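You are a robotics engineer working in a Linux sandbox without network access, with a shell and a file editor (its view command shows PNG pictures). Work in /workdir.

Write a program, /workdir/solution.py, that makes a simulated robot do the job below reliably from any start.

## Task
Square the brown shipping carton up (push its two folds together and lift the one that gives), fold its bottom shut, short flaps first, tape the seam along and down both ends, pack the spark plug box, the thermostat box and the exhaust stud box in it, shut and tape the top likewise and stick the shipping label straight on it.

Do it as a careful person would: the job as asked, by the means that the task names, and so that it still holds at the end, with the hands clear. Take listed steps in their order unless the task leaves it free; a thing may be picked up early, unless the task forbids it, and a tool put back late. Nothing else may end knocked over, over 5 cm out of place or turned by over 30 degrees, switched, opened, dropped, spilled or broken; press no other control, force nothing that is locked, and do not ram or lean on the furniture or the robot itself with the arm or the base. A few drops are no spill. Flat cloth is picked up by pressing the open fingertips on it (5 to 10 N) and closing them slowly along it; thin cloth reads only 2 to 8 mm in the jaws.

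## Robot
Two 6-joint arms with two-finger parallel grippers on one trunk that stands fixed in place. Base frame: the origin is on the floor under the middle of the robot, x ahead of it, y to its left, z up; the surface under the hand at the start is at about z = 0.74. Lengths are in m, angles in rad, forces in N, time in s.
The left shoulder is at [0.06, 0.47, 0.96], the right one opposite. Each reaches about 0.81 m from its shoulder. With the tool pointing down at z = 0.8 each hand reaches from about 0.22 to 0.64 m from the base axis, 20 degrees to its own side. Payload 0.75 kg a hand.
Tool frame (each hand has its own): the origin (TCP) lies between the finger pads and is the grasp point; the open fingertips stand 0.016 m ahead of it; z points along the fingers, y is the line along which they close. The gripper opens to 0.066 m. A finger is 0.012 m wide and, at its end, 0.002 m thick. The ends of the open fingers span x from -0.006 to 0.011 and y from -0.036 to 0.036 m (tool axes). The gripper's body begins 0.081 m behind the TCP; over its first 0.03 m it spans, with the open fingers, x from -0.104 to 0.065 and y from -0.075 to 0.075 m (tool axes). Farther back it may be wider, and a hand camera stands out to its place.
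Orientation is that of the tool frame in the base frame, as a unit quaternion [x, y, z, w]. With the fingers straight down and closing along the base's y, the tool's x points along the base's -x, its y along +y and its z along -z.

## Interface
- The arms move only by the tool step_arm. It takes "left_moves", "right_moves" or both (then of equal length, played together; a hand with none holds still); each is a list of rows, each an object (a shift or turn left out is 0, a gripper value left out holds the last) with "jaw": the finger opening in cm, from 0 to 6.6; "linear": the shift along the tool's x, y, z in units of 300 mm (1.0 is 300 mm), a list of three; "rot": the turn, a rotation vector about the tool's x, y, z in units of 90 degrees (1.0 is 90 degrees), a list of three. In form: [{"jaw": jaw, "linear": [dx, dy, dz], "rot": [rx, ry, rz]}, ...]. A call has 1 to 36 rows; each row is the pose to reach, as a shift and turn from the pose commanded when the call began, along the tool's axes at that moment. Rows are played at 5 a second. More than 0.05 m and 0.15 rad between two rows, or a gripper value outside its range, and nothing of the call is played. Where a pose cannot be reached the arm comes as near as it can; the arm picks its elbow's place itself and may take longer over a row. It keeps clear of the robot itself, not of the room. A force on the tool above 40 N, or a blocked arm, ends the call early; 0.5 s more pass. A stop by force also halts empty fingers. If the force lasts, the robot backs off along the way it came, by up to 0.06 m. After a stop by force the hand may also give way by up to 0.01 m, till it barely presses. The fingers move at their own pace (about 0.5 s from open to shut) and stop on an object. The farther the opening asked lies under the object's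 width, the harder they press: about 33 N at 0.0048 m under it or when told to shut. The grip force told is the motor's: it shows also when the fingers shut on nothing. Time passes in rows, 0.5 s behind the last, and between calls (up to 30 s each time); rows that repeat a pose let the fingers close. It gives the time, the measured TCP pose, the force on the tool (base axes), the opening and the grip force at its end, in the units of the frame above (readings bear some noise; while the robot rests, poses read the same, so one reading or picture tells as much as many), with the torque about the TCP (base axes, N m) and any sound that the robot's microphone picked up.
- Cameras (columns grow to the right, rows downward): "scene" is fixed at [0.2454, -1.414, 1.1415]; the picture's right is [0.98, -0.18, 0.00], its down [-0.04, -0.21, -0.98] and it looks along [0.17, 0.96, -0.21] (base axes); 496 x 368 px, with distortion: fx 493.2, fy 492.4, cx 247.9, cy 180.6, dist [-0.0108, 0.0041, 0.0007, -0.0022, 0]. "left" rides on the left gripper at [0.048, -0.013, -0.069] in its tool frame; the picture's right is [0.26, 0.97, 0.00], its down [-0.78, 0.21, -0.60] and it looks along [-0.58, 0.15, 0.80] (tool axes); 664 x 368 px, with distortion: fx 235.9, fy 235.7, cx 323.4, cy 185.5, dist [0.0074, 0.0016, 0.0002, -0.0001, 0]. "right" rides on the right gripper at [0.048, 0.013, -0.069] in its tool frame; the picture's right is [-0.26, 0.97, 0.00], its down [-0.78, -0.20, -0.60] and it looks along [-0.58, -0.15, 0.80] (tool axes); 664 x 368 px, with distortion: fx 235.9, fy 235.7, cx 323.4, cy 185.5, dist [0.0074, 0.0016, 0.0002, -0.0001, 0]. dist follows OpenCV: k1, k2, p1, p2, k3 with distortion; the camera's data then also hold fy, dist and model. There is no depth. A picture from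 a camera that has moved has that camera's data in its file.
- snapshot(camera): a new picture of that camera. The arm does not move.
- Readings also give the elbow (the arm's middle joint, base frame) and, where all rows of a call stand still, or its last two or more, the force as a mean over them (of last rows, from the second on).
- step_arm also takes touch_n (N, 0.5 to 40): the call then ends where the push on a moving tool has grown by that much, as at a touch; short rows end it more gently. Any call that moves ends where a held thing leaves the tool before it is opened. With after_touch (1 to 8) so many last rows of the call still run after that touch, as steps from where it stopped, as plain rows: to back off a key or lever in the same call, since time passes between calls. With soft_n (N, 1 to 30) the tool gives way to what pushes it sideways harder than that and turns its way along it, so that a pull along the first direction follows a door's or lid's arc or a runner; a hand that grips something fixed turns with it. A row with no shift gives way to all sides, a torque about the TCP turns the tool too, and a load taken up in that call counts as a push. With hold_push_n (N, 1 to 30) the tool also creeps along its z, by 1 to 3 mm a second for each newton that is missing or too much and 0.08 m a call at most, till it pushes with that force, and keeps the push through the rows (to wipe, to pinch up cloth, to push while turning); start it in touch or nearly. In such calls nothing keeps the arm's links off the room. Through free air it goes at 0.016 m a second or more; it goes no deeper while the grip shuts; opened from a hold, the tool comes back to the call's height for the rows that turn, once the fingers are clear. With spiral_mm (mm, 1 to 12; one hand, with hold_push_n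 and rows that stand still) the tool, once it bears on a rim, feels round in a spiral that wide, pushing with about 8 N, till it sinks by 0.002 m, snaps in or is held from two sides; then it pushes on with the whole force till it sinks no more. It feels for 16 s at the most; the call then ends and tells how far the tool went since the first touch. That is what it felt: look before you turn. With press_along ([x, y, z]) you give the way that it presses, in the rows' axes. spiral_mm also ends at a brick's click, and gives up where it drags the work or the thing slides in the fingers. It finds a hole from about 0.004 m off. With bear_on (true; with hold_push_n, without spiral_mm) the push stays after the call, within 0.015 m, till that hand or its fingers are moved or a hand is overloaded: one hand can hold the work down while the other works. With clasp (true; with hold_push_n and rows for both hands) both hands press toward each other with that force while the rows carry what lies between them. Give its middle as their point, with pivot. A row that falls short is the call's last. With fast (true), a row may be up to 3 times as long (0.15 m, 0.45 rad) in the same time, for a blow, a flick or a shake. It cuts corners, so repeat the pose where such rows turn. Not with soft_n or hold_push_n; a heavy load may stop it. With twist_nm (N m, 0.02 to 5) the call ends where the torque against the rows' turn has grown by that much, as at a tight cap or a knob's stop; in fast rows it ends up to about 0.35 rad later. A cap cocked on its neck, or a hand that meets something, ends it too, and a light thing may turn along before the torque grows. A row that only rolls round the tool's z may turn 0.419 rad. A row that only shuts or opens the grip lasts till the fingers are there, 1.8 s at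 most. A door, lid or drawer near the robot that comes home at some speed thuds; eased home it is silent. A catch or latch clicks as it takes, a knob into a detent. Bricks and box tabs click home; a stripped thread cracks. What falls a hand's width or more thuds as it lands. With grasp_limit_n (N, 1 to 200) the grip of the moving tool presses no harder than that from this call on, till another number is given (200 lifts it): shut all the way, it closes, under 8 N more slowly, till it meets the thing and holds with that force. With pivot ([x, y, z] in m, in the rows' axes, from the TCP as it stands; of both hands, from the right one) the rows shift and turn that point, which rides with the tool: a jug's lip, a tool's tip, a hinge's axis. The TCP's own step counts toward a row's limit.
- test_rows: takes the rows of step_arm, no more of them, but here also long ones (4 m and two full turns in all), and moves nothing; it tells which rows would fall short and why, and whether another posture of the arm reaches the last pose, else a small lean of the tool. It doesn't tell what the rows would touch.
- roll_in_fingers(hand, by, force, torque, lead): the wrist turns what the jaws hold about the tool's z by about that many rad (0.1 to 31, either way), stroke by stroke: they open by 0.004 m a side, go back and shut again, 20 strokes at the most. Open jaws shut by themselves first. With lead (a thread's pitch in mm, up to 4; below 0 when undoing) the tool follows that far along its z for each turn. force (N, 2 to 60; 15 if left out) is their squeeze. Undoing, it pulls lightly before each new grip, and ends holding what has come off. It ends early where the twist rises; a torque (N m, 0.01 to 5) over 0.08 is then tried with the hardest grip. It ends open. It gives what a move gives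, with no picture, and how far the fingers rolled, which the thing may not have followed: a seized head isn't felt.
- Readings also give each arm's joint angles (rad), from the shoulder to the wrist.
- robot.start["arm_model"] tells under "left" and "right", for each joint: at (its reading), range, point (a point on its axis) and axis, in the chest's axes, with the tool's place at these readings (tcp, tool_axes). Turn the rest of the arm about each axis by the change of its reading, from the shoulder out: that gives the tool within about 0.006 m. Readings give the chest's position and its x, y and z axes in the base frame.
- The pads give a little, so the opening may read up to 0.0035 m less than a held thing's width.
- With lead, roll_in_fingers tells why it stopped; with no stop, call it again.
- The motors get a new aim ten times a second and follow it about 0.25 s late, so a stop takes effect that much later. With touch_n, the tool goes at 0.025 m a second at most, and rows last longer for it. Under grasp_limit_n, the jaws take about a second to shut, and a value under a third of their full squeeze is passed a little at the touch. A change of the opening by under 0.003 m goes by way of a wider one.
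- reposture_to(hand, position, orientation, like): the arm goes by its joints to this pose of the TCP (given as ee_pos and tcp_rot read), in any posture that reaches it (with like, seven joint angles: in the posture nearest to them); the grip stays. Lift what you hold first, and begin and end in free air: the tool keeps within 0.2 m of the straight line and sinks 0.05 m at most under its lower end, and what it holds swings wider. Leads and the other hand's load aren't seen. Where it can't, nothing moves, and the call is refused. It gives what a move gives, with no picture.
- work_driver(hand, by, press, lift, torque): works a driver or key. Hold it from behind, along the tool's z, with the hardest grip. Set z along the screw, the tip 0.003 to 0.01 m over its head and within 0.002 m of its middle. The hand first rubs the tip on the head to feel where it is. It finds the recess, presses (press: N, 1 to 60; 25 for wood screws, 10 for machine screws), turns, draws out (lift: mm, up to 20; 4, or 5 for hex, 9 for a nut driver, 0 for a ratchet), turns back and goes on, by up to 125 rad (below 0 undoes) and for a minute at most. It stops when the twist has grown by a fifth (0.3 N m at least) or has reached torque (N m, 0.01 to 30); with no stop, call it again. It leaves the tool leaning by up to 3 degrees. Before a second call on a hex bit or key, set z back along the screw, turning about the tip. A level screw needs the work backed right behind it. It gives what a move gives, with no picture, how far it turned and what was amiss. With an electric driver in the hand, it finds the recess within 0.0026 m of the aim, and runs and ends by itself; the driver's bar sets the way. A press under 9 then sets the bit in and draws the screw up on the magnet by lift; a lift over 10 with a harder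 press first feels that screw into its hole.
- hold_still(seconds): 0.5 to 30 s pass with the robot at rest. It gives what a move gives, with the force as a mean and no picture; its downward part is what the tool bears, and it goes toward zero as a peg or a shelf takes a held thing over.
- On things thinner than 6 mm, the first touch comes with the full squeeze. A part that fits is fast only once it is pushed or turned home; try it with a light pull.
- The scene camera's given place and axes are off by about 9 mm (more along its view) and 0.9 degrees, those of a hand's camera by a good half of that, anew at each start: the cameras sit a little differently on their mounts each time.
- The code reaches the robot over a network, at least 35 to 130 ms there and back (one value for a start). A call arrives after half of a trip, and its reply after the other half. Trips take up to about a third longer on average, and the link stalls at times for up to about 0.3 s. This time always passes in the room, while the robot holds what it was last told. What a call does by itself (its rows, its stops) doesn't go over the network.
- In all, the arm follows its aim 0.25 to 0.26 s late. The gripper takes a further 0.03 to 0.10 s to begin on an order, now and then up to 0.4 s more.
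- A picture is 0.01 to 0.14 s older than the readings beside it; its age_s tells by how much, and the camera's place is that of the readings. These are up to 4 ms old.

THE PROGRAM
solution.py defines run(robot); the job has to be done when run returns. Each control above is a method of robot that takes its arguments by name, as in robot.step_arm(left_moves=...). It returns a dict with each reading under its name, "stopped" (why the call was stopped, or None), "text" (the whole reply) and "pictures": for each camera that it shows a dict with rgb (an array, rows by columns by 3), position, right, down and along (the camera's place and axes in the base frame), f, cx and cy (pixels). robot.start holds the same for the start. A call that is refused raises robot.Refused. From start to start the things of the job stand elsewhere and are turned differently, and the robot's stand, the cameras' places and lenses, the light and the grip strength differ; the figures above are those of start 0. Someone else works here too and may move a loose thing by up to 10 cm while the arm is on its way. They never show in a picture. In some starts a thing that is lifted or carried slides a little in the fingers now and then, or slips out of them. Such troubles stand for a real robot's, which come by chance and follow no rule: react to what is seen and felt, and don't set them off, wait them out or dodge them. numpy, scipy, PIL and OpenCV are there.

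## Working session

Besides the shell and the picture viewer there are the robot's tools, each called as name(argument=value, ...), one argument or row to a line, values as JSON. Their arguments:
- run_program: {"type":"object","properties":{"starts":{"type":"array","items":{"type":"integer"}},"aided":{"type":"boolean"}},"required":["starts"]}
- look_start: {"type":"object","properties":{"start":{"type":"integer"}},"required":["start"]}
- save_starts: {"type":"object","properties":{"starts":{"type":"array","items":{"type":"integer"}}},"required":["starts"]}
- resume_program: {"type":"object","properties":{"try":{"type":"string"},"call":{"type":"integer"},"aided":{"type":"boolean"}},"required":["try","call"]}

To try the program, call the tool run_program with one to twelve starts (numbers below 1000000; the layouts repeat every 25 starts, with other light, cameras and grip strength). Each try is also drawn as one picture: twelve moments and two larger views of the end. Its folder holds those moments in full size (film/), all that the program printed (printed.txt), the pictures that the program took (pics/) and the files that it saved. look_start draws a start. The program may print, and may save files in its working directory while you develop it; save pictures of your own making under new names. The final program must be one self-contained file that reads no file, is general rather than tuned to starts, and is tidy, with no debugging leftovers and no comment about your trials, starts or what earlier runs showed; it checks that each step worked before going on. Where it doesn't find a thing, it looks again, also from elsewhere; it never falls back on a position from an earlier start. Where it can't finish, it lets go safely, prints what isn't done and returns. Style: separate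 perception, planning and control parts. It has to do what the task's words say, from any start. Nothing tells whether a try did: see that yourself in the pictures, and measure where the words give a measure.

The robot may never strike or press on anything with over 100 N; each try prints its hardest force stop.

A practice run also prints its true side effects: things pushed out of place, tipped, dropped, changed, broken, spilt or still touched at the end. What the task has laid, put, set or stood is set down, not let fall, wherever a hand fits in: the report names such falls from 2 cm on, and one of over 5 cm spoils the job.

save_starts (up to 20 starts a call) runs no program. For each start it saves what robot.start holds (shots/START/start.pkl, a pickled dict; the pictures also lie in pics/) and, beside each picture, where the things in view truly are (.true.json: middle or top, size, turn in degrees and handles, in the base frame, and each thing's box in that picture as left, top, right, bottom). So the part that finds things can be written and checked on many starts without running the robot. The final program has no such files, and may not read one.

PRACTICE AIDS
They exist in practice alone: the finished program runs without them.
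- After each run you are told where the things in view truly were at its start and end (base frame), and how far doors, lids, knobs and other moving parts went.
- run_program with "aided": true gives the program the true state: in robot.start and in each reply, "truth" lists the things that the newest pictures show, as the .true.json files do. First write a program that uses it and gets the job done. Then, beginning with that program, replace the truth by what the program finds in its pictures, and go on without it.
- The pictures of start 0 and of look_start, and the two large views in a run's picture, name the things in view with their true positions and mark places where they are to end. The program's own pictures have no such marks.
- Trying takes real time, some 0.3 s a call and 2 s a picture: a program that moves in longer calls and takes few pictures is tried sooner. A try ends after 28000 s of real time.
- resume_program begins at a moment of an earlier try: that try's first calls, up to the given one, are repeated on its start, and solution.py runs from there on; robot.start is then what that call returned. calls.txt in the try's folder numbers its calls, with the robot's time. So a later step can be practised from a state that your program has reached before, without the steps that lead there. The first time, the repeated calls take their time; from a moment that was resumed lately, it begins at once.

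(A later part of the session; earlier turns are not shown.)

```bash
cd /workdir; sed -n 420,600p src/p_job.py; cat src/q_run.py
```

```text
        self.world.carton = self.world.carton.folded(np.pi / 2, np.pi / 2)

    def anchor_tape(self, plan):
        """Roll the tape's end onto the carton; once it sticks, the tape is heard to rip off its roll."""
        pilot, arm = self.pilot, self.right
        for rips in (2, 2, 1):
            pilot.travel({arm: plan.roller(*plan.READY)}, SLOW, within=0.002)
            plan.allow_for(plan.READY, self.lookout.roller(plan))
            pilot.travel({arm: [plan.roller(*plan.OFF_THE_WALL), plan.roller(*plan.START)]}, SLOW, within=0.002)
            twist = self.wind_up(plan, plan.PRESSED, -1)
            pilot.heard = ""
            self.roll(plan, [plan.UP], twist)
            if pilot.heard.count("rip") >= rips:
                self.roll(plan, [plan.PAST_THE_EDGE], twist)
                return
        raise Failure("the tape's end does not stick")

    def lay_tape(self, plan):
        """Roll the tape along the seam, steering by sight for as long as the left hand is ahead of the roller.
        Where the roller meets the top tells how far it is from the hand."""
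        self.roll(plan, plan.ONTO_THE_TOP[:1])
        plan.allow_for(plan.ONTO_THE_TOP[0], self.lookout.roller(plan))
        height = self.roll(plan, plan.ONTO_THE_TOP[1:])
        plan.grip -= np.clip(height - plan.ON_THE_TOP, -8, 14) / 1000 * EX
        for station in plan.TO_THE_MIDDLE:
            plan.aside -= 0.7 * self.lookout.roller(plan)
            self.roll(plan, [station])
        plan.aside -= 0.7 * self.lookout.roller(plan)
        self.steady_carton(plan)
        self.roll(plan, plan.TO_THE_EDGE)

    def lay_tail(self, plan):
        """Roll down the far end, and again a little aside if the tape was not heard to unroll; gives the hand's twist."""
        pilot, steered = self.pilot, plan.aside
        for doubt, aside in ((0, 0), (7, 9), (14, -9)):
            plan.aside = 0.4 * steered + aside
            pilot.heard = ""
            (x, z, lean), height = self.meet_far_wall(plan, doubt)
            twist = self.wind_up(plan, (x, z, lean), 1)
            if height > plan.LOW_ON_THE_WALL:
                pilot.heard = ""
            while height > 3 - plan.TAIL and z > -plan.TAIL:
                z -= min(20, height + plan.TAIL)
                height = self.roll(plan, [(x, z, lean)], twist)
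            if "rip" in pilot.heard:
                break
        return twist

    def meet_far_wall(self, plan, doubt):
        """Take the roller round the far edge and press it on the wall below, the more widely and firmly the greater
        the doubt, in mm. Gives the station that it was sent to and the height that it has."""
        round_the_edge = [plan.OFF_THE_FAR_WALL] * bool(doubt) + [(x - doubt, z, lean) for x, z, lean in plan.BEYOND_THE_EDGE]
        sag = round_the_edge[-1][1] - self.roll(plan, round_the_edge)
        x, z, lean = plan.ON_THE_FAR_WALL + vec(doubt / 2, 0.6 * sag, 0)
        off = x - 17 - 1.5 * doubt
        height = self.roll(plan, [(off, z, lean - 3), (x, z, lean)])
        if height > plan.ON_THE_EDGE:
            z -= 12
            height = self.roll(plan, [(off - 6, z + 12, lean - 3), (off - 6, z, lean - 3), (x, z, lean)])
        return (x, z, lean), height

    def wind_up(self, plan, station, way):
        """Twist the hand until the roller presses hard enough on a wall; gives the twist.
        The fingers resist more as they are pried apart, so a weak grip has to be pried farther."""
        needed, twist = np.interp(self.right.grip_force, (20, 24, 29), (14, 8, 1)), 5
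        for _ in range(4):
            self.roll(plan, [station], way * twist)
            if self.pried > needed - 1.5:
                break
            twist = min(twist + needed - self.pried, 22)
        return way * twist

    @property
    def pried(self):
        """By how many degrees the gun has turned between the fingers."""
        return 3800 * (self.right.opening - self.right.held_width)

    def steady_carton(self, plan):
        """Take the left hand out of the gun's way and press it on the carton's edge."""
        pilot, arm = self.pilot, self.left
        pilot.move({arm: plan.hold_flaps(0.02) @ Pose(-0.03 * EZ)})
        pilot.go(plan.steadying.ways, jaws=plan.steadying.jaws, within=0.002)
        pilot.queue({arm: plan.steady(0)}, SLOW)
        with suppress(Blocked):
            pilot.move({arm: plan.steady(plan.FIRMLY)}, CREEP)
        probe("state", "steady")

    def cut_tape(self, plan, twist):
        """Lean the gun back onto its blade until the tape is heard to snap, and take both hands off the carton."""
        pilot = self.pilot
        for stations in (plan.CUT, plan.CUT_HARDER) * 2:
            self.roll(plan, stations, twist)
            if pilot.heard.rfind("snap") > pilot.heard.rfind("rip"):
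                break
        self.roll(plan, plan.AWAY[:1])
        pilot.move({self.right: plan.roller(*plan.AWAY[1])})
        pilot.move({self.left: plan.steady(0.03)})

    def roll(self, plan, stations, twist=0):
        """Take the roller through stations, steering it back onto the seam; gives its height at the end, in mm.
        It carries on after a stop, since the tape ties the gun to the carton until it is cut."""
        arm, across = self.right, plan.top.R[:, 1]
        for station in stations:
            aside = 0.8 * np.clip(arm.lag @ across, -0.012, 0.012)
            with suppress(Blocked):
                self.pilot.move({arm: plan.within_reach(arm, *station, twist) + aside * across}, CREEP)
            if not arm.held_width:
                raise Failure("the tape gun has slipped out of the fingers")
            probe("roller", plan, (*station, twist))
        return 1000 * plan.top.local((arm.pose @ plan.twisted(np.sign(twist) * self.pried).inverse()).p)[2]

    # ---- the label

    def stick_label(self):
        plan = self.labelling or self.peel_label()
        if plan.holder.loaded:
            self.aim_label(plan)
            self.lay_label(plan)
        else:
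            self.pilot.begin({plan.presser: plan.ways[plan.presser]}, jaws={plan.presser: plan.jaws[plan.presser]})
            self.dab(plan, plan.WHILE_HELD)
        self.dab(plan, plan.WHEN_FREE)
        self.pilot.move({plan.presser: [plan.press(plan.WHEN_FREE[-1], 0.02), plan.ways[plan.presser][0]]})
        if abs(self.lookout.label_on_carton(plan).yaw) > 8 * DEG:
            print("The label is on, but not straight.")

    def peel_label(self):
        """Draw the label off the feeder; gives the plan for sticking it on."""
        self.lookout.known_carton()
        pilot, carton = self.pilot, self.bring_to(plan_labelling_station(self.arms, self.world))
        label = self.lookout.label_on_feeder()
        if not label:
            raise Failure("there is no label on the feeder")
        peeling, plan = plan_labelling(self.arms, carton, label)
        arm, way = peeling.arm, peeling.ways[peeling.arm]
        pilot.begin(peeling.ways, jaws=peeling.jaws, within=0.002)
        pilot.travel({arm: way[1]}, SLOW, within=0.001)
        pilot.grip(arm, 0.0)
        self.labelling, arm.load = plan, Block(plan.hold.inverse() @ Pose(-0.02 * EZ), LABEL.size + 0.04 * EZ).spheres
        pilot.move({arm: way[2:]}, CREEP)
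        return plan

    def aim_label(self, plan):
        """Bring the label over its spot, and see how it sits in the fingers."""
        self.pilot.go(plan.ways, BRISK, jaws=plan.jaws, within=0.002)
        hold = self.lookout.label_in_hand(plan)
        if not hold:
            if self.lookout.label_on_feeder():
                self.labelling = None
                self.pilot.grip(plan.holder, JAW_OPEN)
                raise Failure("the label has stayed on the feeder")
            self.pilot.go(plan.ways, BRISK, jaws=plan.jaws, within=0.002)
        self.lookout.confirm_carton(plan.presser)
        plan.hold = hold or plan.hold

    def lay_label(self, plan):
        """Lay the label down and press its free end on; then the holder slips out from under the other."""
        pilot, holder = self.pilot, plan.holder
        pilot.travel({holder: plan.lay(-0.02, 0.065)}, SLOW, within=0.002)
        pilot.move({holder: [plan.lay(-0.022, 0.045), plan.lay(-0.031, 0.025), plan.lay(-0.035, 0.008)]}, CREEP)
        probe("state", "laid")
        pilot.travel({plan.presser: plan.press(plan.WHILE_HELD[0], 0.015)}, within=0.002)
        self.dab(plan, plan.WHILE_HELD)
        holder.let_go()
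        pilot.move({holder: plan.lay(-0.035, 0.012)}, CREEP, jaws={holder: 0.008})
        pilot.queue({holder: plan.lay(-0.07, 0.016)}, CREEP)
        pilot.move({holder: plan.lay(-0.13, 0.04)})

    def dab(self, plan, places):
        """Press the fingertips on the label at each place; a stroke would drag the light carton along."""
        arm = plan.presser
        for x in places:
            self.pilot.queue({arm: [plan.press(plan.spot.local(arm.aim(FINGERTIP))[0], 0.008), plan.press(x, 0.008)]}, SLOW)
            self.pilot.move({arm: plan.press(x, -0.007)}, CREEP)
        probe("state", "dabbed")


def run(robot):
    job = Job(robot)
    steps = job.steps()
    try:
        while steps:
            job.insist(steps[0][1])
            del steps[0]
    except TROUBLES as trouble:
        print(f"Stopped, because {trouble}. Not done: {'; '.join(what for what, _ in steps)}.")
    job.leave()
```

```bash
cd /workdir; grep -n "class Taping" -A 85 src/k_moves.py; grep -n "def roller_aside" -B30 -A 25 src/e_things.py
```

```text
248:class Taping(Manoeuvre):
249-    """The right hand rolls the gun up the carton's right end, along the seam and down the left end, and leans it
250-    back onto its blade. The left hand holds the flaps down ahead of the roller, then steadies the carton's edge.
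251-    The roller's stations give its place along the carton and above its top, in mm, and the gun's lean in degrees.
252-    On a wall the handle pries the fingers apart, so there the hand also twists ahead of the gun by some degrees."""
253-    GRIP = tips_at(vec(-0.173, 0.035, -0.0205), pointing(0, 57 * DEG))
254-    READY, START = (150, 15, 22), (135, -58, 16)
255-    OFF_THE_WALL, PRESSED, UP, PAST_THE_EDGE = (150, -45, 20), (112, -57, 13), (112, -3, 15), (114, 14, 17)
256-    ONTO_THE_TOP, ON_THE_TOP = [(102, 21, 18), (90, 16, 18), (87, -2, 17)], 8
257-    TO_THE_MIDDLE, TO_THE_EDGE = [(50, -4, 16), (10, -4, 15)], [(-45, -4, 13), (-104, -4, 13), (-112, 14, 20)]
258-    BEYOND_THE_EDGE = [(-128, 18, 48), (-135, 8, 55)]
259-    ON_THE_FAR_WALL, OFF_THE_FAR_WALL = (-110, -17, 62), (-138, -36, 55)
260-    ON_THE_EDGE, LOW_ON_THE_WALL, TAIL = -8, -36, 56
261-    FIRMLY = -0.042
262-    CUT = [(-110, -48, 55), (-110, -54, 39)]
263-    CUT_HARDER = [(-108, -58, 31)]
264-    AWAY = [(-160, -50, 42), (-160, 40, 28)]
265-
266-    def __init__(self, arms, carton, grip=GRIP):
267-        self.top, self.grip, self.aside = carton.top, grip, 0
268-        left, right = arms
269-        stations = [self.READY, self.START, *self.ONTO_THE_TOP[:2], self.TO_THE_MIDDLE[1], self.TO_THE_EDGE[1],
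270-                    (-90, -6, 45), (-140, -10, 60), *self.AWAY]
271-        self.ways = {left: [self.hold_flaps(0.075), self.hold_flaps(0)], right: [self.roller(*s) for s in stations]}
272-        self.jaws, self.cartons = {left: JAW_OPEN, right: 0.022}, [carton]
273-        self.steadying = Manoeuvre({left: [self.steady(0.02), self.steady(0)]}, {left: SHUT})
274-
275-    @classmethod
276-    def taking(cls, gun):
277-        return [gun @ cls.GRIP @ Pose(-0.06 * EZ), gun @ cls.GRIP]
278-
279-    def within_reach(self, arm, x, z, lean, twist):
280-        """The pose for a station; short of it if that would stretch the arm, less twisted if the wrist is at its limit."""
281-        x += next((short for short in range(0, 60, 3) if not arm.chain.stretched_by(self.roller(x + short, z, lean))), 0)
282-        poses = [self.roller(x, z, lean, twist - less) for less in range(12)]
283-        return next((pose for pose in poses if arm.chain.solve(pose, arm.bend) is not None), poses[0])
284-
285-    def across(self, x, lean):
286-        """How many mm beside the seam the roller is aimed, since the arm gives under the gun's weight and its push."""
287-        return self.aside + np.interp(x, (-100, 10, 90, 102, 112), (5, 4, 1, 1, 4)) + np.interp(lean, (22, 50), (0, 7))
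288-
289-    def roller(self, x, z, lean, twist=0):
290-        gun = Pose(vec(x, self.across(x, lean), z) / 1000, axes(-EY, x=-EZ) @ rot_z(lean * DEG))
291-        return self.top @ gun @ self.twisted(twist)
292-
293-    def allow_for(self, station, seen):
294-        """The roller is seen so many mm beside the seam at a station; take it that the gun has swung between the pads."""
295-        swing = (seen - self.across(*station[::2])) / 1000 / GUN_NECK.p[0]
296-        self.grip = GUN_NECK @ Pose(R=rot_y(swing)) @ GUN_NECK.inverse() @ self.grip
297-
298-    def twisted(self, twist):
299-        """The tool's pose in the gun's frame."""
300-        return self.grip @ Pose(R=rot_z(-twist * DEG))
301-
302-    def hold_flaps(self, height):
303-        R = pointing(0, 42 * DEG)
304-        return self.top @ Pose(vec(-0.06, 0, height) - R @ vec(0.011, 0, 0.016), R)
305-
306-    def steady(self, height):
307-        return self.top @ tips_at(vec(-0.07, 0.062, height), pointing(-40 * DEG, 30 * DEG, np.pi))
308-
309-
310-class Righting(Manoeuvre):
311-    """A hand takes the fallen tape gun by the rear of its handle and lifts it until it hangs from the fingers. Laying
312-    then drags its nose over the table, so that it trips and comes to lie right way up. dips are the tool's when it
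313-    takes the gun, when it begins to drag it and when it has laid it down."""
314-    DRAG = (0.275, 0.165, 0.105, 0.045, 0, 0)
315-    SINK = (-0.018, 0, 0.008, 0.03, 0.065, 0.13)
316-
317-    def __init__(self, arm, gun, goal, x, lean, roll, dips):
318-        point, hanging = vec(x, GUN_NECK.p[1], 0), 0.014 - x - GUN_HEIGHT
319-        take = Pose(gun(point), rot_z(gun.yaw) @ rot_x(lean) @ pointing(0, dips[0], roll))
320-        nearer = take.toward(rest_pose(arm.chain), 0.4).p
321-        hung = Pose((*nearer[:2], take.p[2] + hanging + 0.04), pointing(gun.yaw, (dips[0] + np.pi / 2) / 2, roll))
322-        roll += np.pi * (gun.R[2, 2] * goal.R[2, 2] < 0)
323-        lay = [Pose(goal(point + ahead * EX) + (hanging - sink) * EZ, pointing(goal.yaw, np.interp(sink, (0.03, hanging), dips[1:]), roll))
324-               for ahead, sink in [*zip(self.DRAG, self.SINK), (0, hanging)]]
325-        self.ways, self.jaws = {arm: [take @ Pose(-0.06 * EZ), take, take + 0.06 * EZ, hung]}, {arm: 0.055}
326-        self.laying = Manoeuvre({arm: lay}, self.jaws)
327-        self.load = GUN.at(hung.inverse() @ Pose(hung.p, rot_z(gun.yaw) @ rot_y(np.pi / 2) @ rot_z(-gun.yaw) @ gun.R) @ Pose(-point))
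328-
329-
330-class Peeling(Manoeuvre):
331-    """A hand pinches the label's free end from above and below and draws it off the feeder."""
332-    PINCH = Pose(-0.035 * EX)
333-
197-    red = grown(view.mask("red"), 7)
198-    regions = [view.covered(pose(part)) & ~view.robot_mask for part in GUN_RED[:2]]
199-    return all((red & region).sum() >= 0.6 * region.sum() - 100 for region in regions)
200-
201-
202-def track_gun(view, expected):
203-    """The pose of the tape gun in the other hand, or None. It may have slid and turned between the pads."""
204-    silhouettes = []
205-    for colour, part in (("red", GUN_RED[0]), ("tape", GUN_TAPE[0])):
206-        mask = pieces_at(opened(closed(view.mask(colour), 3), 3), grown(view.covered(expected(part)), 15), 400)
207-        if mask is None:
208-            return None
209-        silhouettes.append(Silhouette(view, mask, view.pale_mask))
210-
211-    def pose(e):
212-        return expected @ GUN_NECK @ Pose(e[:3], rot(e[3:])) @ GUN_NECK.inverse()
213-    e, off = fit_model(lambda e: gun_misfit([silhouettes], pose(e)), [np.zeros(6)], vec(0.01, 0.0005, 0.004, 0.002, 0.08, 0.002))
214-    return pose(e) if off < 0.3 else None
215-
216-
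217-def seam_aside(view, top, x):
218-    """How far beside its expected line the seam's dark slit shows at this place along the carton's top, or None."""
219-    grey = view.log[..., 1]
220-    slit = np.minimum(cv2.morphologyEx(grey, cv2.MORPH_BLACKHAT, square(9)), 0.5) * closed(view.mask("card"), 9)
221-    along, offsets = np.linspace(-0.07, min(x, 0.11) - 0.015, 30), np.arange(-0.022, 0.0221, 0.0005)
222-    lines = np.array([np.linspace(near, far, len(along)) for near, far in product(offsets, repeat=2)])
223-    fits = sample(slit, view.project(top(np.stack([0 * lines + along, lines, 0 * lines], -1)))).mean(1)
224-    return np.polyval(np.polyfit(along, lines[fits.argmax()], 1), x) if fits.max() > 0.1 else None
225-
226-
227:def roller_aside(view, gun, top):
228-    """How far beside the seam the gun's roller is, seen along the seam by the band of tape that runs onto it; or None."""
229-    tape = view.mask("tape") - 1.0 * ~(view.mask("tape") | view.robot_mask)
230-    offsets = np.arange(-0.07, 0.0701, 0.001)
231-    band = gun(np.linspace((-0.008, -0.005, 0), (-0.026, 0.02, 0), 8))
232-    profile = sample(tape, view.project(band + offsets[:, None, None] * top.R[:, 1])).mean(1)
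233-    fits = np.convolve(profile, np.repeat((-1, 1, -1), (10, 49, 10)), "same") / 69
234-    x, y, _ = top.local(gun.p)
235-    seam = seam_aside(view, top, x)
236-    note("band", round(fits.max(), 2), round(y + offsets[fits.argmax()], 4), seam and round(seam, 4))
237-    return y + offsets[fits.argmax()] - seam if fits.max() > 0.5 and seam is not None else None
238-
239-
240-def carton_silhouettes(views, guess, gun):
241-    silhouettes = []
242-    for view in views:
243-        mask = view.mask("card") | view.mask("tape")
244-        for part in GUN_TAPE if gun else ():
245-            mask &= ~grown(view.covered(gun(part)), 9)
246-        expected = view.covered(np.vstack([panel.edges for panel in guess.panels()]))
247-        mask = pieces_at(opened(closed(mask, 5), 5), expected, 1500)
248-        if mask is not None:
249-            silhouettes.append(Silhouette(view, binary_fill_holes(mask), view.pale_mask))
250-    return silhouettes
251-
252-
```

```bash
cd /workdir; cat src/m_ctrl.py
```

```text
# =============================================================================
# Control
# =============================================================================

ROW_TIME, ROWS_A_CALL = 0.2, 36
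FAST, BRISK, SLOW, CREEP = 0.2, 0.12, 0.06, 0.025
TURN_RADIUS, LEAST_BEND = 0.3, 0.07


class Blocked(Failure):
    """A move was stopped or fell short."""


class Arm:
    """One arm's aim and the command that leads its soft, sticking joints there."""

    def __init__(self, name, start):
        self.name = name
        self.chain = Chain(name, start)
        self.read(start)
        self.jaw = JAW_OPEN
        self.let_go()
        self.lead = np.array([[-2.5, -50, -7, -3, -3.5, -2], [2.5, 11, 7, 3, 3.5, 2]]) * 1e-3
        self.sent = self.read_pose
        self.aim_where_it_is()

    def read(self, reply):
        self.reading = six(reply[self.name + "_joint angles"])
        self.read_pose = Pose(reply[self.name + "_ee_pos"], Rotation.from_quat(reply[self.name + "_tcp_rot"]).as_matrix())
        self.force = np.array(reply[self.name + "_wrist_force"])
        self.opening, self.grip_force = reply[self.name + "_gripper_width"], reply[self.name + "_grasp_force"]

    def aim_where_it_is(self):
        self.queued = self.sent
        self.goal = self.reading.copy()
        self.sense = np.zeros(6)

    @property
    def pose(self):
        return self.chain.tool(self.reading + self.chain.errors[:6])

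    @property
    def joints(self):
        return self.goal + self.chain.errors[:6]

    @property
    def aim(self):
        return self.chain.tool(self.joints)

    @property
    def lag(self):
        return self.aim.p - self.pose.p

    @property
    def loaded(self):
        return len(self.load.rows) > 0

    @property
    def has_lost_hold(self):
        return self.held_width is not None and self.opening < self.held_width / 2

    def let_go(self):
        self.load, self.held_width = Spheres(), None

    def row(self, pose, jaw):
        step = self.sent.inverse() @ pose
        return {"jaw": round(100 * jaw, 3), "linear": (step.p / 0.3).tolist(), "rot": (rot_vector(step.R) / (90 * DEG)).tolist()}

    def _lead_scale(self):
        """Lifting the shoulder takes the more lead the farther out the wrist is."""
        scale = np.ones((2, 6))
        scale[0, 1] = np.hypot(*(self.chain.links(self.goal)[1] - self.chain.shoulder)[:2])
        return scale

    def command(self, joints):
        """Take these joint angles as the aim; gives the pose to command for them."""
        goal = joints - self.chain.errors[:6]
        self.sense = np.clip(self.sense + (goal - self.goal) / 0.0012, -1, 1)
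        self.goal = goal
        back, forth = self.lead * self._lead_scale()
        return self.chain.tool(goal + back + (forth - back) * (self.sense + 1) / 2) - self.chain.errors[12:]

    def learn(self, gain):
        """After a move in free air, adapt the leads to how far the joints have stayed behind."""
        behind, scale = np.clip(self.goal - self.reading, -0.03, 0.03), self._lead_scale()
        for j in np.flatnonzero(np.abs(self.sense) > 0.9):
            way = int(self.sense[j] > 0)
            self.lead[way, j] += gain * behind[j] / scale[way, j]
            if j > 2:
                self.lead[1 - way, j] += 0.7 * gain * behind[j]

    @property
    def bend(self):
        return np.sign(self.joints[4])

    def track(self, path):
        """A path as a function from its share to joint angles. It is a Route, a Pose to reach in a straight line,
        a list of such Poses, or a function from the share to a Pose, which is joined from the present aim."""
        if isinstance(path, Route):
            return path
        if isinstance(path, (Pose, list)):
            path = polyline([self.aim] + (path if isinstance(path, list) else [path]))
        bend, offset = self.bend, self.aim.p - path(0).p
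        return lambda share: self.reach(path(share) + (1 - share) * offset, bend)

    def reach(self, pose, bend):
        """Joint angles for a pose; where the wrist would pass a limit, the tool is turned a little about the vertical."""
        for turn in sorted(range(-6, 7), key=abs):
            joints = self.chain.solve(Pose(pose.p, rot_z(turn * DEG) @ pose.R), bend)
            if joints is not None and np.abs(joints - self.joints).max() < 250 * DEG:
                return joints
        raise Failure(f"the {self.name} arm cannot reach {np.round(pose.p, 3)}")

    def ready_for(self, poses, bend=None):
        """Joint angles for the first pose, in a posture from which the further ones can follow."""
        if not bend or self.chain.ease(poses, bend) == -np.inf:
            ease, bend = self.chain.best_bend(poses, self.bend)
            if ease == -np.inf:
                raise Failure(f"the {self.name} arm cannot work at {np.round(poses[0].p, 3)}")
        return self.chain.solve(poses[0], bend)


class Controller:
    """Plays paths of true tool poses on the robot and takes its pictures."""

    def __init__(self, robot):
        self.robot = robot
        self.left, self.right = self.arms = [Arm(name, robot.start) for name in ("left", "right")]
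        self.rows = []
        self.heard = ""

    def _call(self, control, **arguments):
        try:
            reply = control(**arguments)
        except self.robot.Refused as refusal:
            self.halt()
            raise Failure(str(refusal)) from None
        for arm in self.arms:
            arm.read(reply)
        self.heard += str(reply.get("heard", ""))
        return reply

    def halt(self):
        self.rows = []
        for arm in self.arms:
            arm.aim_where_it_is()

    def look(self, arm):
        self.play()
        return View(self.robot.snapshot(camera=arm.name)["pictures"][arm.name], arm.chain, arm.reading)

    def queue(self, paths, speed=BRISK, jaws=None):
        """Add rows for paths that run together, {arm: path}, easing in and out."""
        tracks = {arm: arm.track(path) for arm, path in paths.items()}
        shares = np.linspace(0, 1, 49)
        steps = np.full(48, 1e-9)
        for arm, track in tracks.items():
            joints = np.array([track(share) for share in shares])
            if np.abs(np.diff(np.vstack([arm.joints, joints]), axis=0)).max() > 0.7:
                raise Failure(f"the {arm.name} wrist would have to flip")
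            poses = [arm.chain.tool(q) for q in joints]
            steps = np.max([steps, [stride(a, b) for a, b in zip(poses, poses[1:])],
                            0.15 * np.abs(np.diff(joints, axis=0)).max(1)], 0)
        marks = np.concatenate([[0], np.cumsum(steps)])
        count = int(np.ceil(marks[-1] / (speed * ROW_TIME))) + (2 if marks[-1] > 0.012 else 0)
        pace = np.minimum(1, np.minimum(np.arange(1, count + 1) / 2, np.arange(count, 0, -1) ** 1.5 / 6))
        for arm, jaw in (jaws or {}).items():
            arm.jaw = jaw
        for share in np.interp(np.cumsum(pace) / pace.sum() * marks[-1], marks, shares):
            self._add_row({arm: self._command(arm, track(share)) for arm, track in tracks.items()})

    def _command(self, arm, joints):
        """Rows cannot take the wrist through its straight position, so it hops over that."""
        bend = joints[4] - arm.chain.errors[4]
        joints[4] += np.copysign(max(abs(bend), LEAST_BEND), bend) - bend
        if bend * arm.goal[4] < 0:
            self._reposture(arm, joints)
        return arm.command(joints)

    def _reposture(self, arm, joints):
        self.play()
        pose = arm.sent = arm.queued = arm.command(joints)
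        self._call(self.robot.reposture_to, hand=arm.name, position=pose.p.tolist(), like=np.insert(arm.goal, 2, 0).tolist(),
                   orientation=Rotation.from_matrix(pose.R).as_quat().tolist())

    def _add_row(self, commands):
        gaps = [arm.queued.gap(pose) for arm, pose in commands.items()]
        parts = 1 + int(max([max(shift / 0.049, turn / 0.148) for shift, turn in gaps], default=0))
        for k in range(parts, 0, -1):
            for arm, pose in commands.items():
                arm.queued = arm.queued.toward(pose, 1 / k)
            self.rows.append([(arm.queued, arm.jaw) for arm in self.arms])

    def play(self, **options):
        """Play the queued rows. Where the robot wrongly takes a thing to have left a hand, they go on."""
        while self.rows:
            rows = self.rows[:ROWS_A_CALL]
            moves = {arm.name + "_moves": [arm.row(*row) for row in column] for arm, column in zip(self.arms, zip(*rows))}
            reply = self._call(self.robot.step_arm, **moves, **options)
            stop = reply["stopped"] or ""
            for arm, (pose, _) in zip(self.arms, rows[-1]):
                arm.sent = arm.read_pose if stop else pose
            slip = re.search(r"row (\d+).*left the tool", stop)
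            del self.rows[:max(1, int(slip[1]) - 1) if slip else ROWS_A_CALL]
            short = [arm for arm in self.arms if any(key.startswith(arm.name + " hand out of reach") for key in reply)]
            troubles = [stop] if stop and not slip else [f"the {arm.name} arm has fallen short" for arm in short]
            for arm in self.arms:
                if arm.has_lost_hold:
                    arm.let_go()
                    troubles.append(f"the {arm.name} hand has lost its hold")
            if any(troubles):
                self.halt()
                for arm in short:  # the robot's aim is now unknown, so it is set anew
                    with suppress(Failure):
                        self._reposture(arm, arm.joints)
                raise Blocked(troubles[-1])

    def move(self, paths, speed=BRISK, jaws=None, **options):
        self.queue(paths, speed, jaws)
        self.play(**options)

    def travel(self, paths, speed=FAST, jaws=None, within=None):
        """A move through free air; with a tolerance, it is corrected until the tools are within it."""
        self.move(paths, speed, jaws)
        for _ in range(3):
            for arm in paths:
                arm.learn(0.8 if within else 0.4)
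            paths = [arm for arm in paths if within and arm.pose.gap(arm.aim)[0] > within]
            if not paths:
                break
            for arm in paths:
                behind = arm.goal - arm.reading
                arm.sense = np.where(np.abs(behind) > 0.002, np.sign(behind), arm.sense)
            self._add_row({arm: arm.command(arm.joints) for arm in paths})
            self.play()

    def press(self, paths, rounds, speed=SLOW):
        """A move against a load. The aim keeps its lead on the path, and gains as much as the tool stays behind."""
        leads = {arm: arm.aim.p - path(0).p for arm, path in paths.items()}
        self.move({arm: lambda share, arm=arm: paths[arm](share) + leads[arm] for arm in paths}, speed)
        for _ in range(rounds):
            self.move({arm: path(1) + np.clip(arm.lag, -0.025, 0.025) for arm, path in paths.items()}, CREEP)

    def pause(self, seconds):
        for _ in range(round(seconds / ROW_TIME)):
            self._add_row({})
        self.play()

    def grip(self, arm, jaw):
        """Set the fingers' opening, which lets go of what they hold."""
        arm.jaw = jaw
        arm.let_go()
        self.pause(0.4)

    def seize(self, arm, what, width, within, jaw):
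        """Shut the fingers on a thing of this width; if they miss it, they open again to jaw."""
        self.grip(arm, 0.0)
        if abs(arm.opening - width) > within:
            self.grip(arm, jaw)
            raise Failure(f"the fingers missed the {what}")
        arm.held_width = arm.opening


class Pilot(Controller):
    """Takes the hands from place to place, round the things of the world."""

    def __init__(self, robot, world):
        super().__init__(robot)
        self.world = world

    def go(self, ways, speed=FAST, jaws=None, within=None, bend=None):
        """Bring each arm to the first of its poses, {arm: poses}, in a posture that suits them all."""
        for arm, jaw in (jaws or {}).items():
            arm.jaw = jaw
        goals = {arm: arm.ready_for(poses, bend) for arm, poses in ways.items()}
        for stage in plan_routes(self.arms, goals, self.world.obstacles()):
            self.travel(stage, speed, within=within)

    def begin(self, ways, speed=FAST, jaws=None, within=None, bend=None):
        """Like go, with an idle arm taken out of the way."""
        self.go({**{arm: [rest_pose(arm.chain)] for arm in self.arms}, **ways}, speed, jaws, within, bend)

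    def retreat(self, arms, back, up):
        """Draw the tools back along their axes and up, or as much of that as they can."""
        for share in (1, 0.6, 0.3):
            goals = {arm: arm.aim + share * (up * EZ - back * arm.aim.R[:, 2]) for arm in arms}
            if all(arm.chain.ease([arm.aim, goal], arm.bend) > -np.inf for arm, goal in goals.items()):
                return self.move(goals)

    def touch_table(self, poses):
        """Lower the fingertips onto the table at these poses; gives how much higher than planned each met it."""
        self.travel({arm: pose + 0.014 * EZ for arm, pose in poses.items()}, BRISK, within=0.001)
        for depth in (0.002, 0.005):
            with suppress(Blocked):
                self.move({arm: pose - depth * EZ for arm, pose in poses.items() if arm.force[2] < 18}, CREEP)
        return [(arm.pose.p - pose.p)[2] for arm, pose in poses.items()]

    def clasp(self, plan, squeeze):
        """Close both hands on a thing until together they stay this far behind their aims; gives the aims' gap."""
        self.travel({arm: plan.clasp(arm, 0, 0.012) + 0.008 * EZ for arm in self.arms}, BRISK, within=0.002)
        self.queue({arm: plan.clasp(arm, 0, 0.01) for arm in self.arms}, SLOW)
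        inward, gap = unit(plan.clasp(self.left, 0, 0).p - plan.clasp(self.left, 0, 0.01).p), 0.003 - squeeze / 2
        for _ in range(6):
            self.move({arm: plan.clasp(arm, 0, gap) for arm in self.arms}, CREEP)
            missing = squeeze - (self.left.lag - self.right.lag) @ inward
            if abs(missing) < 0.0025:
                return gap
            gap -= missing / 2
        raise Failure("the carton is not between the hands")
```

```bash
cd /workdir; cat src/n_look.py; cat dev/ed.py; cat dev/an.py; cat dev/r.sh dev/s.sh
```

```text
# =============================================================================
# Looking: the hands' cameras are brought to where they see what is wanted
# =============================================================================

class Lookout:
    """Takes the pictures that keep the World up to date."""

    def __init__(self, pilot, world):
        self.pilot, self.world = pilot, world
        self.left, self.right = self.arms = pilot.arms
        self.calibration = self.doubted_place = None
        self.in_doubt, self.foreseen = False, []

    def look_from(self, poses):
        self.pilot.go({arm: [pose] for arm, pose in poses.items()}, jaws={arm: JAW_OPEN for arm in poses if not arm.loaded})
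        return [self.pilot.look(arm) for arm in poses]

    def watch(self, target, arms, distance=0.33, azimuth=None, dip=68 * DEG):
        obstacles = self.world.obstacles() + [arm_spheres(arm, arm.joints) for arm in self.arms if arm not in arms]
        return self.look_from({arm: plan_view(arm, target, distance, obstacles, azimuth, dip) for arm in arms})

    def overview(self, roll=0.0):
        """Pictures of the whole table from above, left and right by turns."""
        return [view for y in (0.45, 0.2) for view in self.look_from(
            {arm: Pose((0.34, y * arm.chain.side - 0.07, 1.07), pointing(0, 104 * DEG, roll * arm.chain.side)) for arm in self.arms})]

    def search(self, what, find, views):
        """What a finder makes of these pictures or, failing that, of more that are taken all over the table."""
        places = [(self.left, 0.42, 0.28), (self.right, 0.45, -0.55), (self.left, 0.5, 0.05), (self.left, 0.3, 0.1),
                  (self.right, 0.5, -0.2), (self.right, 0.3, -0.2), (self.right, 0.45, 0.0)]
        found = find(views)
        while found is None and places:
            arm, x, y = places.pop(0)
            found = find(self.watch(vec(x, y, TABLE), [arm], dip=85 * DEG))
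        if found is None:
            raise Failure(f"the {what} is nowhere to be seen")
        return found

    def calibrate(self):
        """Fit the arms' errors to views of the flat carton; gives the views."""
        for roll in (0.0, 0.6, -0.6):
            self.calibration = calibration = Calibration([arm.chain for arm in self.arms])
            views = self.overview(roll)
            place = find_flat_carton(views[1::2])
            if place is None:
                continue
            calibration.places.append(place)
            for view in views[1:]:
                calibration.add(view)
            for arm in self.arms:
                target = vec(np.clip(place[0], 0.37, 0.46), max(place[1], -0.25) + 0.03 * arm.chain.side, TABLE)
                for pose in calibration_poses(arm.chain, target, 6):
                    self.pilot.begin({arm: [pose]})
                    views.append(self.pilot.look(arm))
                    calibration.add(views[-1])
                calibration.fingers.append(match_fingers([view for view in views if view.chain is arm.chain]))
            fits = calibration.solve()
            note("calibration", fits.round(2))
            good = [found.view.chain for (found, _), fit in zip(calibration.outlines, fits) if fit > 0.6]
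            if min(good.count(arm.chain) for arm in self.arms) >= 4:
                return views
        raise Failure("the flat carton is not seen well enough")

    def survey(self):
        world, views = self.world, self.calibrate()
        near = self.look_from({self.left: Pose((0.36, 0.22, 1.0), pointing(-20 * DEG, 100 * DEG)),
                               self.right: Pose((0.38, -0.52, 1.0), pointing(0, 108 * DEG))})
        views += near
        table = world.table = find_table(views)
        world.leaflet = find_leaflet(views, table)
        world.gun = self.search("tape gun", partial(find_gun, table=table), near[1:])
        world.feeder = self.search("label feeder", partial(find_feeder, table=table), views)
        for name in GOODS:
            world.goods[name] = self.search(name, partial(find_goods, name, table=table), views)
        world.carton = lying_carton(self.calibration.carton, 2 * DEG)

    def flat_carton(self, expected):
        """The pose of the flat carton, which should lie about as expected."""
        self.calibration.places.append(vec(*expected.p[:2], expected.yaw))
        self.world.carton = lying_carton(expected, 2 * DEG)
        flat = self.search("flat carton", lambda views: self.calibration.carton if self.calibration.relocate(views) else None,
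                           self.watch(expected.p, self.arms, 0.32, dip=72 * DEG))
        self.world.carton = lying_carton(flat, 2 * DEG)
        probe("flat")
        return flat

    def carton(self, expected):
        """The carton as it is now. It should be as expected, or else as it was or as foreseen."""
        world = self.world
        guesses = list(dict.fromkeys([expected, world.carton, *self.foreseen]))
        world.carton = expected
        for distance, dip, tolerance in ((0.35, 62, 0.075), (0.38, 72, 0.085), (0.36, 50, 0.1), (0.42, 62, 0.15)):
            target = world.carton.pose.p
            views = self.watch(target - 0.02 * EZ, self.arms, distance, dip=dip * DEG)
            found, mismatch = track_carton(views, guesses, world.gun, self.in_doubt)
            if mismatch < 0.3:
                world.carton = found
                guesses.append(found)
            probe("carton", mismatch)
            if mismatch < tolerance and np.linalg.norm(found.pose.p - target) < 0.06:
                self.in_doubt, self.foreseen = False, []
                return found
        raise Failure("the carton is not recognised")

    def known_carton(self):
        return self.carton(self.world.carton) if self.in_doubt else self.world.carton

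    def confirm_carton(self, arm):
        """A last look before the hands touch the carton, in case somebody has moved it.
        A place that has been doubted and found right is not doubted again."""
        carton = self.world.carton
        if self.doubted_place and stride(self.doubted_place, carton.pose) < 0.01:
            self.doubted_place = None
        elif carton_has_moved(self.pilot.look(arm), carton, self.world.gun):
            self.doubted_place = carton.pose
            raise Failure("the carton is not where it was")

    def goods(self, name):
        """One of the small boxes, looked at anew from close by."""
        place = self.world.goods[name].pose.p
        arm = min(self.arms, key=lambda arm: np.linalg.norm(arm.chain.shoulder - place) - 0.1 * arm.chain.side)
        box = self.search(name, partial(find_goods, name, table=self.world.table), self.watch(place, [arm], 0.25, dip=85 * DEG))
        self.world.goods[name] = box
        probe(name)
        return box

    def gun(self):
        """The tape gun, seen from straight above. If it has slipped out of the hand, it is first looked for under that."""
        world, held = self.world, self.right.pose @ Taping.GRIP.inverse()
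        world.gun = world.gun or on_table(*held.p[:2], held.yaw, GUN_HEIGHT)
        for _ in range(4):
            target = world.gun((-0.15, 0.04, 0))
            views = self.watch(target, [self.right], 0.3, azimuth=0.0, dip=104 * DEG)
            world.gun = self.search("tape gun", partial(find_gun, table=world.table), views)
            probe("gun")
            if np.linalg.norm(world.gun(GUN_MIDDLE.p) - target) < 0.06:
                return world.gun
        raise Failure("the tape gun is not seen well enough")

    def gun_in_hand(self, plan):
        """The tool's pose in the frame of the gun that it holds."""
        expected = self.right.pose @ plan.grip.inverse()
        views = self.watch(expected((-0.08, 0.04, 0)), [self.left], 0.3, azimuth=plan.top.yaw, dip=50 * DEG)
        gun = track_gun(views[0], expected)
        probe("held gun", gun, expected)
        return (gun or expected).inverse() @ self.right.pose

    def roller(self, plan):
        """How many mm beside the seam the left hand sees the gun's roller; 0 if it does not see that."""
        aside = roller_aside(self.pilot.look(self.left), self.right.pose @ plan.grip.inverse(), plan.top)
        probe("roller", plan, (999, 0, 0, 0))
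        return np.clip(1000 * (aside or 0), -30, 30)

    def packed(self, name):
        """Whether one of the small boxes is in the carton."""
        carton = self.known_carton()
        return any(shows_in_carton(name, *self.watch(carton.pose.p, [self.left], 0.3, carton.pose.yaw, dip * DEG), carton)
                   for dip in (76, 66))

    def taped(self, depth):
        """Whether tape runs along the whole upper seam and this far down both ends."""
        carton = self.carton(self.world.carton)
        if carton.flaps[0].min() < SHUT_FLAP:
            return False
        obstacles, yaw = self.world.obstacles(), carton.pose.yaw
        views = self.look_from({arm: plan_view(arm, carton.top((-0.1 * arm.chain.side, 0, -0.03)), 0.22, obstacles, azimuth, 60 * DEG)
                                for arm, azimuth in zip(self.arms, (yaw, yaw + np.pi - 0.4))})
        note("TAPE", np.round(measure_tape(views, carton), 3))
        return min(measure_tape(views, carton)) > depth

    def label_on_feeder(self):
        """The pose of the label on the feeder, or None. The feeder is looked for anew if the label is not where it was."""
        world = self.world
        for distance, dip in ((0.24, 75), (0.3, 85), (0.22, 62)):
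            views = self.watch(world.feeder(LABEL.pose.p), [self.left], distance, dip=dip * DEG)
            label = find_label(*views, world.feeder @ LABEL.pose, 0.014)
            probe("label", label)
            if label:
                world.feeder = label @ LABEL.pose.inverse()
                return label
            world.feeder = self.search("label feeder", partial(find_feeder, table=world.table), views)
        return None

    def label_in_hand(self, plan):
        """The holder's pose in the frame of the label that it holds, as the presser sees it; or None."""
        expected = plan.holder.pose @ plan.hold.inverse() @ plan.DROOP
        label = find_label(self.pilot.look(plan.presser), expected, 0.04)
        probe("label", label)
        return label and label.inverse() @ expected @ plan.hold

    def label_on_carton(self, plan):
        """The label's pose beside the planned one."""
        for dip in (85, 70):
            label = find_label(*self.watch(plan.spot.p, [plan.presser], 0.24, dip=dip * DEG), plan.spot, 0.03)
            probe("label", label, plan.spot)
            if label:
                return plan.spot.inverse() @ label
        raise Failure("the label is not seen on the carton")
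def sub(f,*pairs):
    f='/workdir/'+(f if '/' in f else 'src/'+f+'.py');s=open(f).read()
    for a,b in zip(pairs[::2],pairs[1::2]):
        assert a in s,(f,a);s=s.replace(a,b)
    open(f,'w').write(s)
def cut(f,a,b,new):
    f='/workdir/'+(f if '/' in f else 'src/'+f+'.py');s=open(f).read();i=s.index(a);j=s.index(b,i+1) if b else len(s);open(f,'w').write(s[:i]+new+s[j:])
# anchor attempts and far-wall summaries
import re,sys,glob,pickle,os
for d in sorted(sum([glob.glob('/workdir/runs/%s*'%a) for a in sys.argv[2:]],[])):
    if not os.path.exists(d+'/gf.txt'):
        L=pickle.load(open(d+'/log.pkl','rb'));g=[e['state']['right_grasp_force'] for e in L if .021<e['state']['right_gripper_width']<.023]
        open(d+'/gf.txt','w').write('%.1f'%sorted(g)[len(g)//2] if g else '0')
    print('==',os.path.basename(d),open(d+'/gf.txt').read());prev=None;o=[]
    for l in open(d+'/out.txt'):
        m=re.match(r'\[(\d+) \d+s\] roll ([-\d,]+) (OLD)? ?K ([-\d,]+) (OLD)? ?true ([-\d,]+) read ([-\d,]+) lean ([-\d,]+) F ([-\d,]+) w([\d.]+) ?(.*)',l)
        if m:
            st=m[2].split(',')
            if sys.argv[1]=='a' and st[:3]==['112','-3','15']:o.append('[%s] tw%s T%s R%s w%s>%s y%s %s'%(m[1],st[3],prev[6],prev[7],prev[10],m[10],m[6].split(',')[1],m[11].replace('rip','r').replace('snap','S').replace(', ','') or '-'))
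            if sys.argv[1]=='f' and st[2]=='62':o.append('[%s]z%s tw%s T%s L%s w%s %s'%(m[1],st[1],st[3],m[6],m[8],m[10],m[11].replace('rip','r').replace('snap','S').replace(', ','') or '-'))
            prev=m
        elif 'TAPE' in l or 'TROUBLE' in l and o or 'CHECKPOINT 5 ' in l:
            print(' | '.join(o),'=>',l.split('s] ')[1][:34].strip());o=[]
#!/bin/bash
# taping lines
grep -E "roll|band|TAPE|TROUBLE|held gun|Traceback|stopped" /workdir/runs/$1*/out.txt -h | sed -E 's/ [0-9]+s\] roll/]/; s/ K [-0-9,]+//; s/999,0,0,0/look/' | cut -c1-130
#!/bin/bash
# brief of runs
for d in /workdir/runs/$1*; do echo "== $(basename $d)"; grep -E "TROUBLE|Traceback|TAPE|!!|on carton|survey| in -?[0-9]" $d/out.txt | grep -v "heard snap$" | cut -c1-${2:-190}; tail -1 $d/out.txt | cut -c1-60; done
```

```bash
cd /workdir; cat dev/exp.py; cat dev/harness.py | head -120
```

```text
_insist = Job.insist
def _ins(self, step, tries=5):
    def guarded():
        if SPY.t > TMAX: raise KeyboardInterrupt
        return step()
    try: return _insist(self, guarded, tries)
    except KeyboardInterrupt: raise RuntimeError('too long')
Job.insist = _ins
TMAX = 1900

# ---- development harness ----
import pickle, os, builtins, traceback, sys, time, types
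np.set_printoptions(precision=4, suppress=True, linewidth=220)
_out = open('out.txt', 'a')
class Spy:
    def __init__(s, robot):
        s._r = robot; s.start = robot.start; s.Refused = robot.Refused; s.n = 0; s.log = []; s.last = robot.start; s.T = {}; s.t = robot.start.get('time_s', 0)
        s.upd(robot.start)
    def upd(s, r):
        for x in r.get('truth', []): s.T[x['name'].replace('brown shipping ', '').replace('carton ', '')] = dict(x, n=s.n)
    def __getattr__(s, name):
        def call(**k):
            r = getattr(s._r, name)(**k); s.n += 1; s.upd(r)
            if 'time_s' in r: s.last = r; s.t = r['time_s']
            for key, v in r.items():
                if (key not in s.start or key == 'heard') and key not in ('taken', 'stops so far', 'truth') and 'allow a turn' not in key and 'mean' not in key: note('!!', key, str(v)[:110]) if str(v).replace('rip','').strip(', ') else 0
            e = dict(n=s.n, kind=name, r=r, state={k: v for k, v in s.last.items() if k not in ('truth', 'pictures', 'text')}, args=k)
            if JOB: e['aim'] = {a.name: a.joints for a in JOB.arms}; e['errors'] = {a.name: a.chain.errors.copy() for a in JOB.arms}; e['white'] = {a.name: a.chain.white for a in JOB.arms}
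            s.log.append(e)
            return r
        return call
JOB = SPY = None
import re
def note(*a): builtins.print('[%d %.0fs]' % (SPY.n, SPY.t), re.sub(r'(?<=\S) +', ' ', re.sub(r'array|np.float64|\.(?=[ \],])|(?<=\[) +', '', ' '.join(map(str, a)))), file=_out, flush=True)
def where(): return '<'.join('%s:%d'%(f.name,f.lineno) for f in traceback.extract_tb(sys.exc_info()[2])[:0:-1])
def scene(): JOB.pilot.play(); SPY.snapshot(camera='scene')
def _mm(v): return ','.join('%d'%round(x*1e3) for x in v)
def _dg(v): return ','.join('%d'%round(x/DEG) for x in np.ravel(v))
def _fresh(k): return k in SPY.T and SPY.T[k]['n']==SPY.n
def _perr(P,Q,per=2*np.pi): return 'None' if P is None else _mm((P.p-Q.p)[:2])+',%.1f'%(wrap(P.yaw-Q.yaw,per)/DEG)
def _pl(P): return '(%s %s)'%(_mm(P.p),_dg(P.yaw))
def _tgun(): g=SPY.T['red tape gun'];return on_table(*g['centre'][:2],g['yaw']*DEG,.029)@Pose((.1425,-.053,0))
def _hgun(P):
    g=SPY.T['red tape gun'];c,h=np.array(g['centre']),np.array(g['handles'][0]);a=P.R@unit((.0934,.017,0));b=unit(c-h)
    RR=rot(np.cross(a,b))@P.R;return Pose((c+h)/2-RR@vec(-.1425-.0467,.053-.0085,0),RR)
def _TK():
    K=upright(true_carton());K.old='' if any(v['n']==SPY.n and 'now' in v for v in SPY.T.values()) else 'OLD';return K
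def _ks(K): return '%s%s t%s sk%s fl %s'%(K.old,_pl(K.pose),_dg(np.arccos(np.clip(K.pose.R[2,2],-1,1))),_dg(K.skew),_dg(K.flaps[0]))
def probe(kind,*a):
    if not SPY.T: return note(kind,*[x if not isinstance(x,Pose) else _pl(x) for x in a if not isinstance(x,(Manoeuvre,Block))],_pl(JOB.world.carton.pose),*([_dg(JOB.world.carton.flaps[0])] if kind=='carton' else [_mm(a[0].top.local((JOB.right.pose@a[0].grip.inverse()).p)),_mm(JOB.right.force@a[0].top.R/1e3)] if kind=='roller' else ['%s lag %s F %s'%(x.name[0],_mm(x.lag),_mm(x.force/1e3)) for x in JOB.arms] if kind=='state' else []))
    try: _probe(kind,*a)
    except Exception as e: note(kind,'probe?',repr(e)[:60])
def _probe(kind,*a):
    J=JOB;W=J.world;T=SPY.T
    if kind=='survey':
        t=T['label feeder'];K=_TK()
        note('survey flat',_pl(K.pose),_perr(W.carton.pose,K.pose),'gun',_perr(W.gun,_tgun()),'feeder',_perr(W.feeder,on_table(*t['centre'][:2],(t['yaw']+90)*DEG)),*[_perr(W.goods[n].pose,true_box(n).pose,np.pi) for n in GOODS],'st',*map(_pl,(J.squaring_station,J.folding_station,J.taping_station)))
    elif kind=='flat': K=_TK();note('flat',_ks(K),'err',_perr(W.carton.pose,K.pose))
    elif kind=='carton': K=_TK();C=W.carton;note('carton',_ks(K),'err',_perr(C.pose,K.pose),'sk',_dg(C.skew-K.skew),'fl',_dg(C.flaps[0]-K.flaps[0]),'mm %.3f'%a[0])
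    elif kind in GOODS:
        b=a[0] if a else W.goods[kind];t=true_box(kind);note(kind[:5],'' if _fresh(kind) else 'OLD',_pl(t.pose),'tilt',T[kind]['tilt'],'err',_perr(b and b.pose,t.pose,np.pi),*(['in',_mm(_TK().pose.local(t.pose.p))] if a[1:] else []))
    elif kind=='gun': note('gun err',_perr(W.gun,_tgun()))
    elif kind=='held gun': G=_hgun(a[1]);note('held gun','' if _fresh('red tape gun') else 'OLD','true',_mm(a[1].local(G.p)),'seen',a[0] and _mm(a[1].local(a[0].p)))
    elif kind=='roller':
        p=a[0];K=_TK();P=J.right.pose@p.twisted(np.sign(a[1][3])*J.pried).inverse();G=_hgun(P);S=K.top
        note('roll',_mm(np.array(a[1])/1e3),K.old,'K',_mm(p.top.local(S.p)),'' if _fresh('red tape gun') else 'OLD','true',_mm(S.local(G.p)),'read',_mm(p.top.local(P.p)),'lean',_dg(np.arcsin((G.R[:,0]@S.R)[:2])),'F',_mm(J.right.force@S.R/1e3),'w%.1f'%(J.right.opening*1e3),SPY.log[-1]['r'].get('heard') or '')
    elif kind=='label':
        t=T['shipping label'];P=Pose(t['centre'],rot_z((t['yaw']+90)*DEG));note('label',_pl(P),'tilt',t['tilt'],'err',_perr(a[0],P,np.pi),*(['on carton',_mm(_TK().top.local(P.p)),_dg(wrap(P.yaw-_TK().pose.yaw,np.pi))] if a[1:] else []))
    elif kind=='state': note(*a,_ks(_TK()),*['%s lag %s F %s'%(x.name[0],_mm(x.lag),_mm(x.force/1e3)) for x in J.arms])
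    else: note(kind,*a)
class _P(pickle.Pickler):
    def persistent_id(s, o):
        if o is SPY: return 'spy'
        if isinstance(o, (type, types.FunctionType)) and globals().get(o.__name__) is o and o.__module__ == Pose.__module__: return 'g:' + o.__name__
class _U(pickle.Unpickler):
    def persistent_load(s, i): return SPY if i == 'spy' else globals()[i[2:]]
def checkpoint(name):
    JOB.pilot.play()
    if SPY.log and SPY.log[-1]['kind'] == 'snapshot': SPY.hold_still(seconds=0.5)
    with open('ck_%s.pkl' % name, 'wb') as f: _P(f).dump((JOB, SPY.n, SPY.T))
    note('CHECKPOINT', name, SPY.t)
def run(robot):
    global JOB, SPY
    SPY = Spy(robot); first = 0
    if robot.start.get('time_s', 1) > 0:
        d, first = min(((abs(t - robot.start['time_s']), d, k) for d, k, t in RESUME))[1:]
        JOB, SPY.n, SPY.T = _U(open('/workdir/runs/%s/ck_%s.pkl' % (d, first), 'rb')).load(); first += 1
        J=Job(types.SimpleNamespace(start=pickle.load(open('/workdir/shots/0/start.pkl','rb'))))
        for a,b in((JOB,J),(JOB.pilot,J.pilot),(JOB.lookout,J.lookout),(JOB.world,J.world),*zip(JOB.arms,J.arms)):[vars(a).setdefault(k,v) for k,v in vars(b).items()]
    else: JOB = Job(SPY)
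    try:
        for k, (what, step) in list(enumerate(JOB.steps()))[first:LAST + 1]:
            t = time.process_time(); JOB.insist(step)
            note('DONE', what, 'cpu', round(time.process_time() - t), time.strftime('%T')); checkpoint(k)
        if LAST>=14: JOB.leave()
        builtins.print('ok', LAST)
    except Exception:
        note('Traceback', where(), repr(sys.exc_info()[1])); builtins.print(k, repr(sys.exc_info()[1])[:90])
        for c in ('scene', 'left', 'right'): SPY.snapshot(camera=c)
    finally:
        pickle.dump(SPY.log, open('log.pkl', 'wb'))
```

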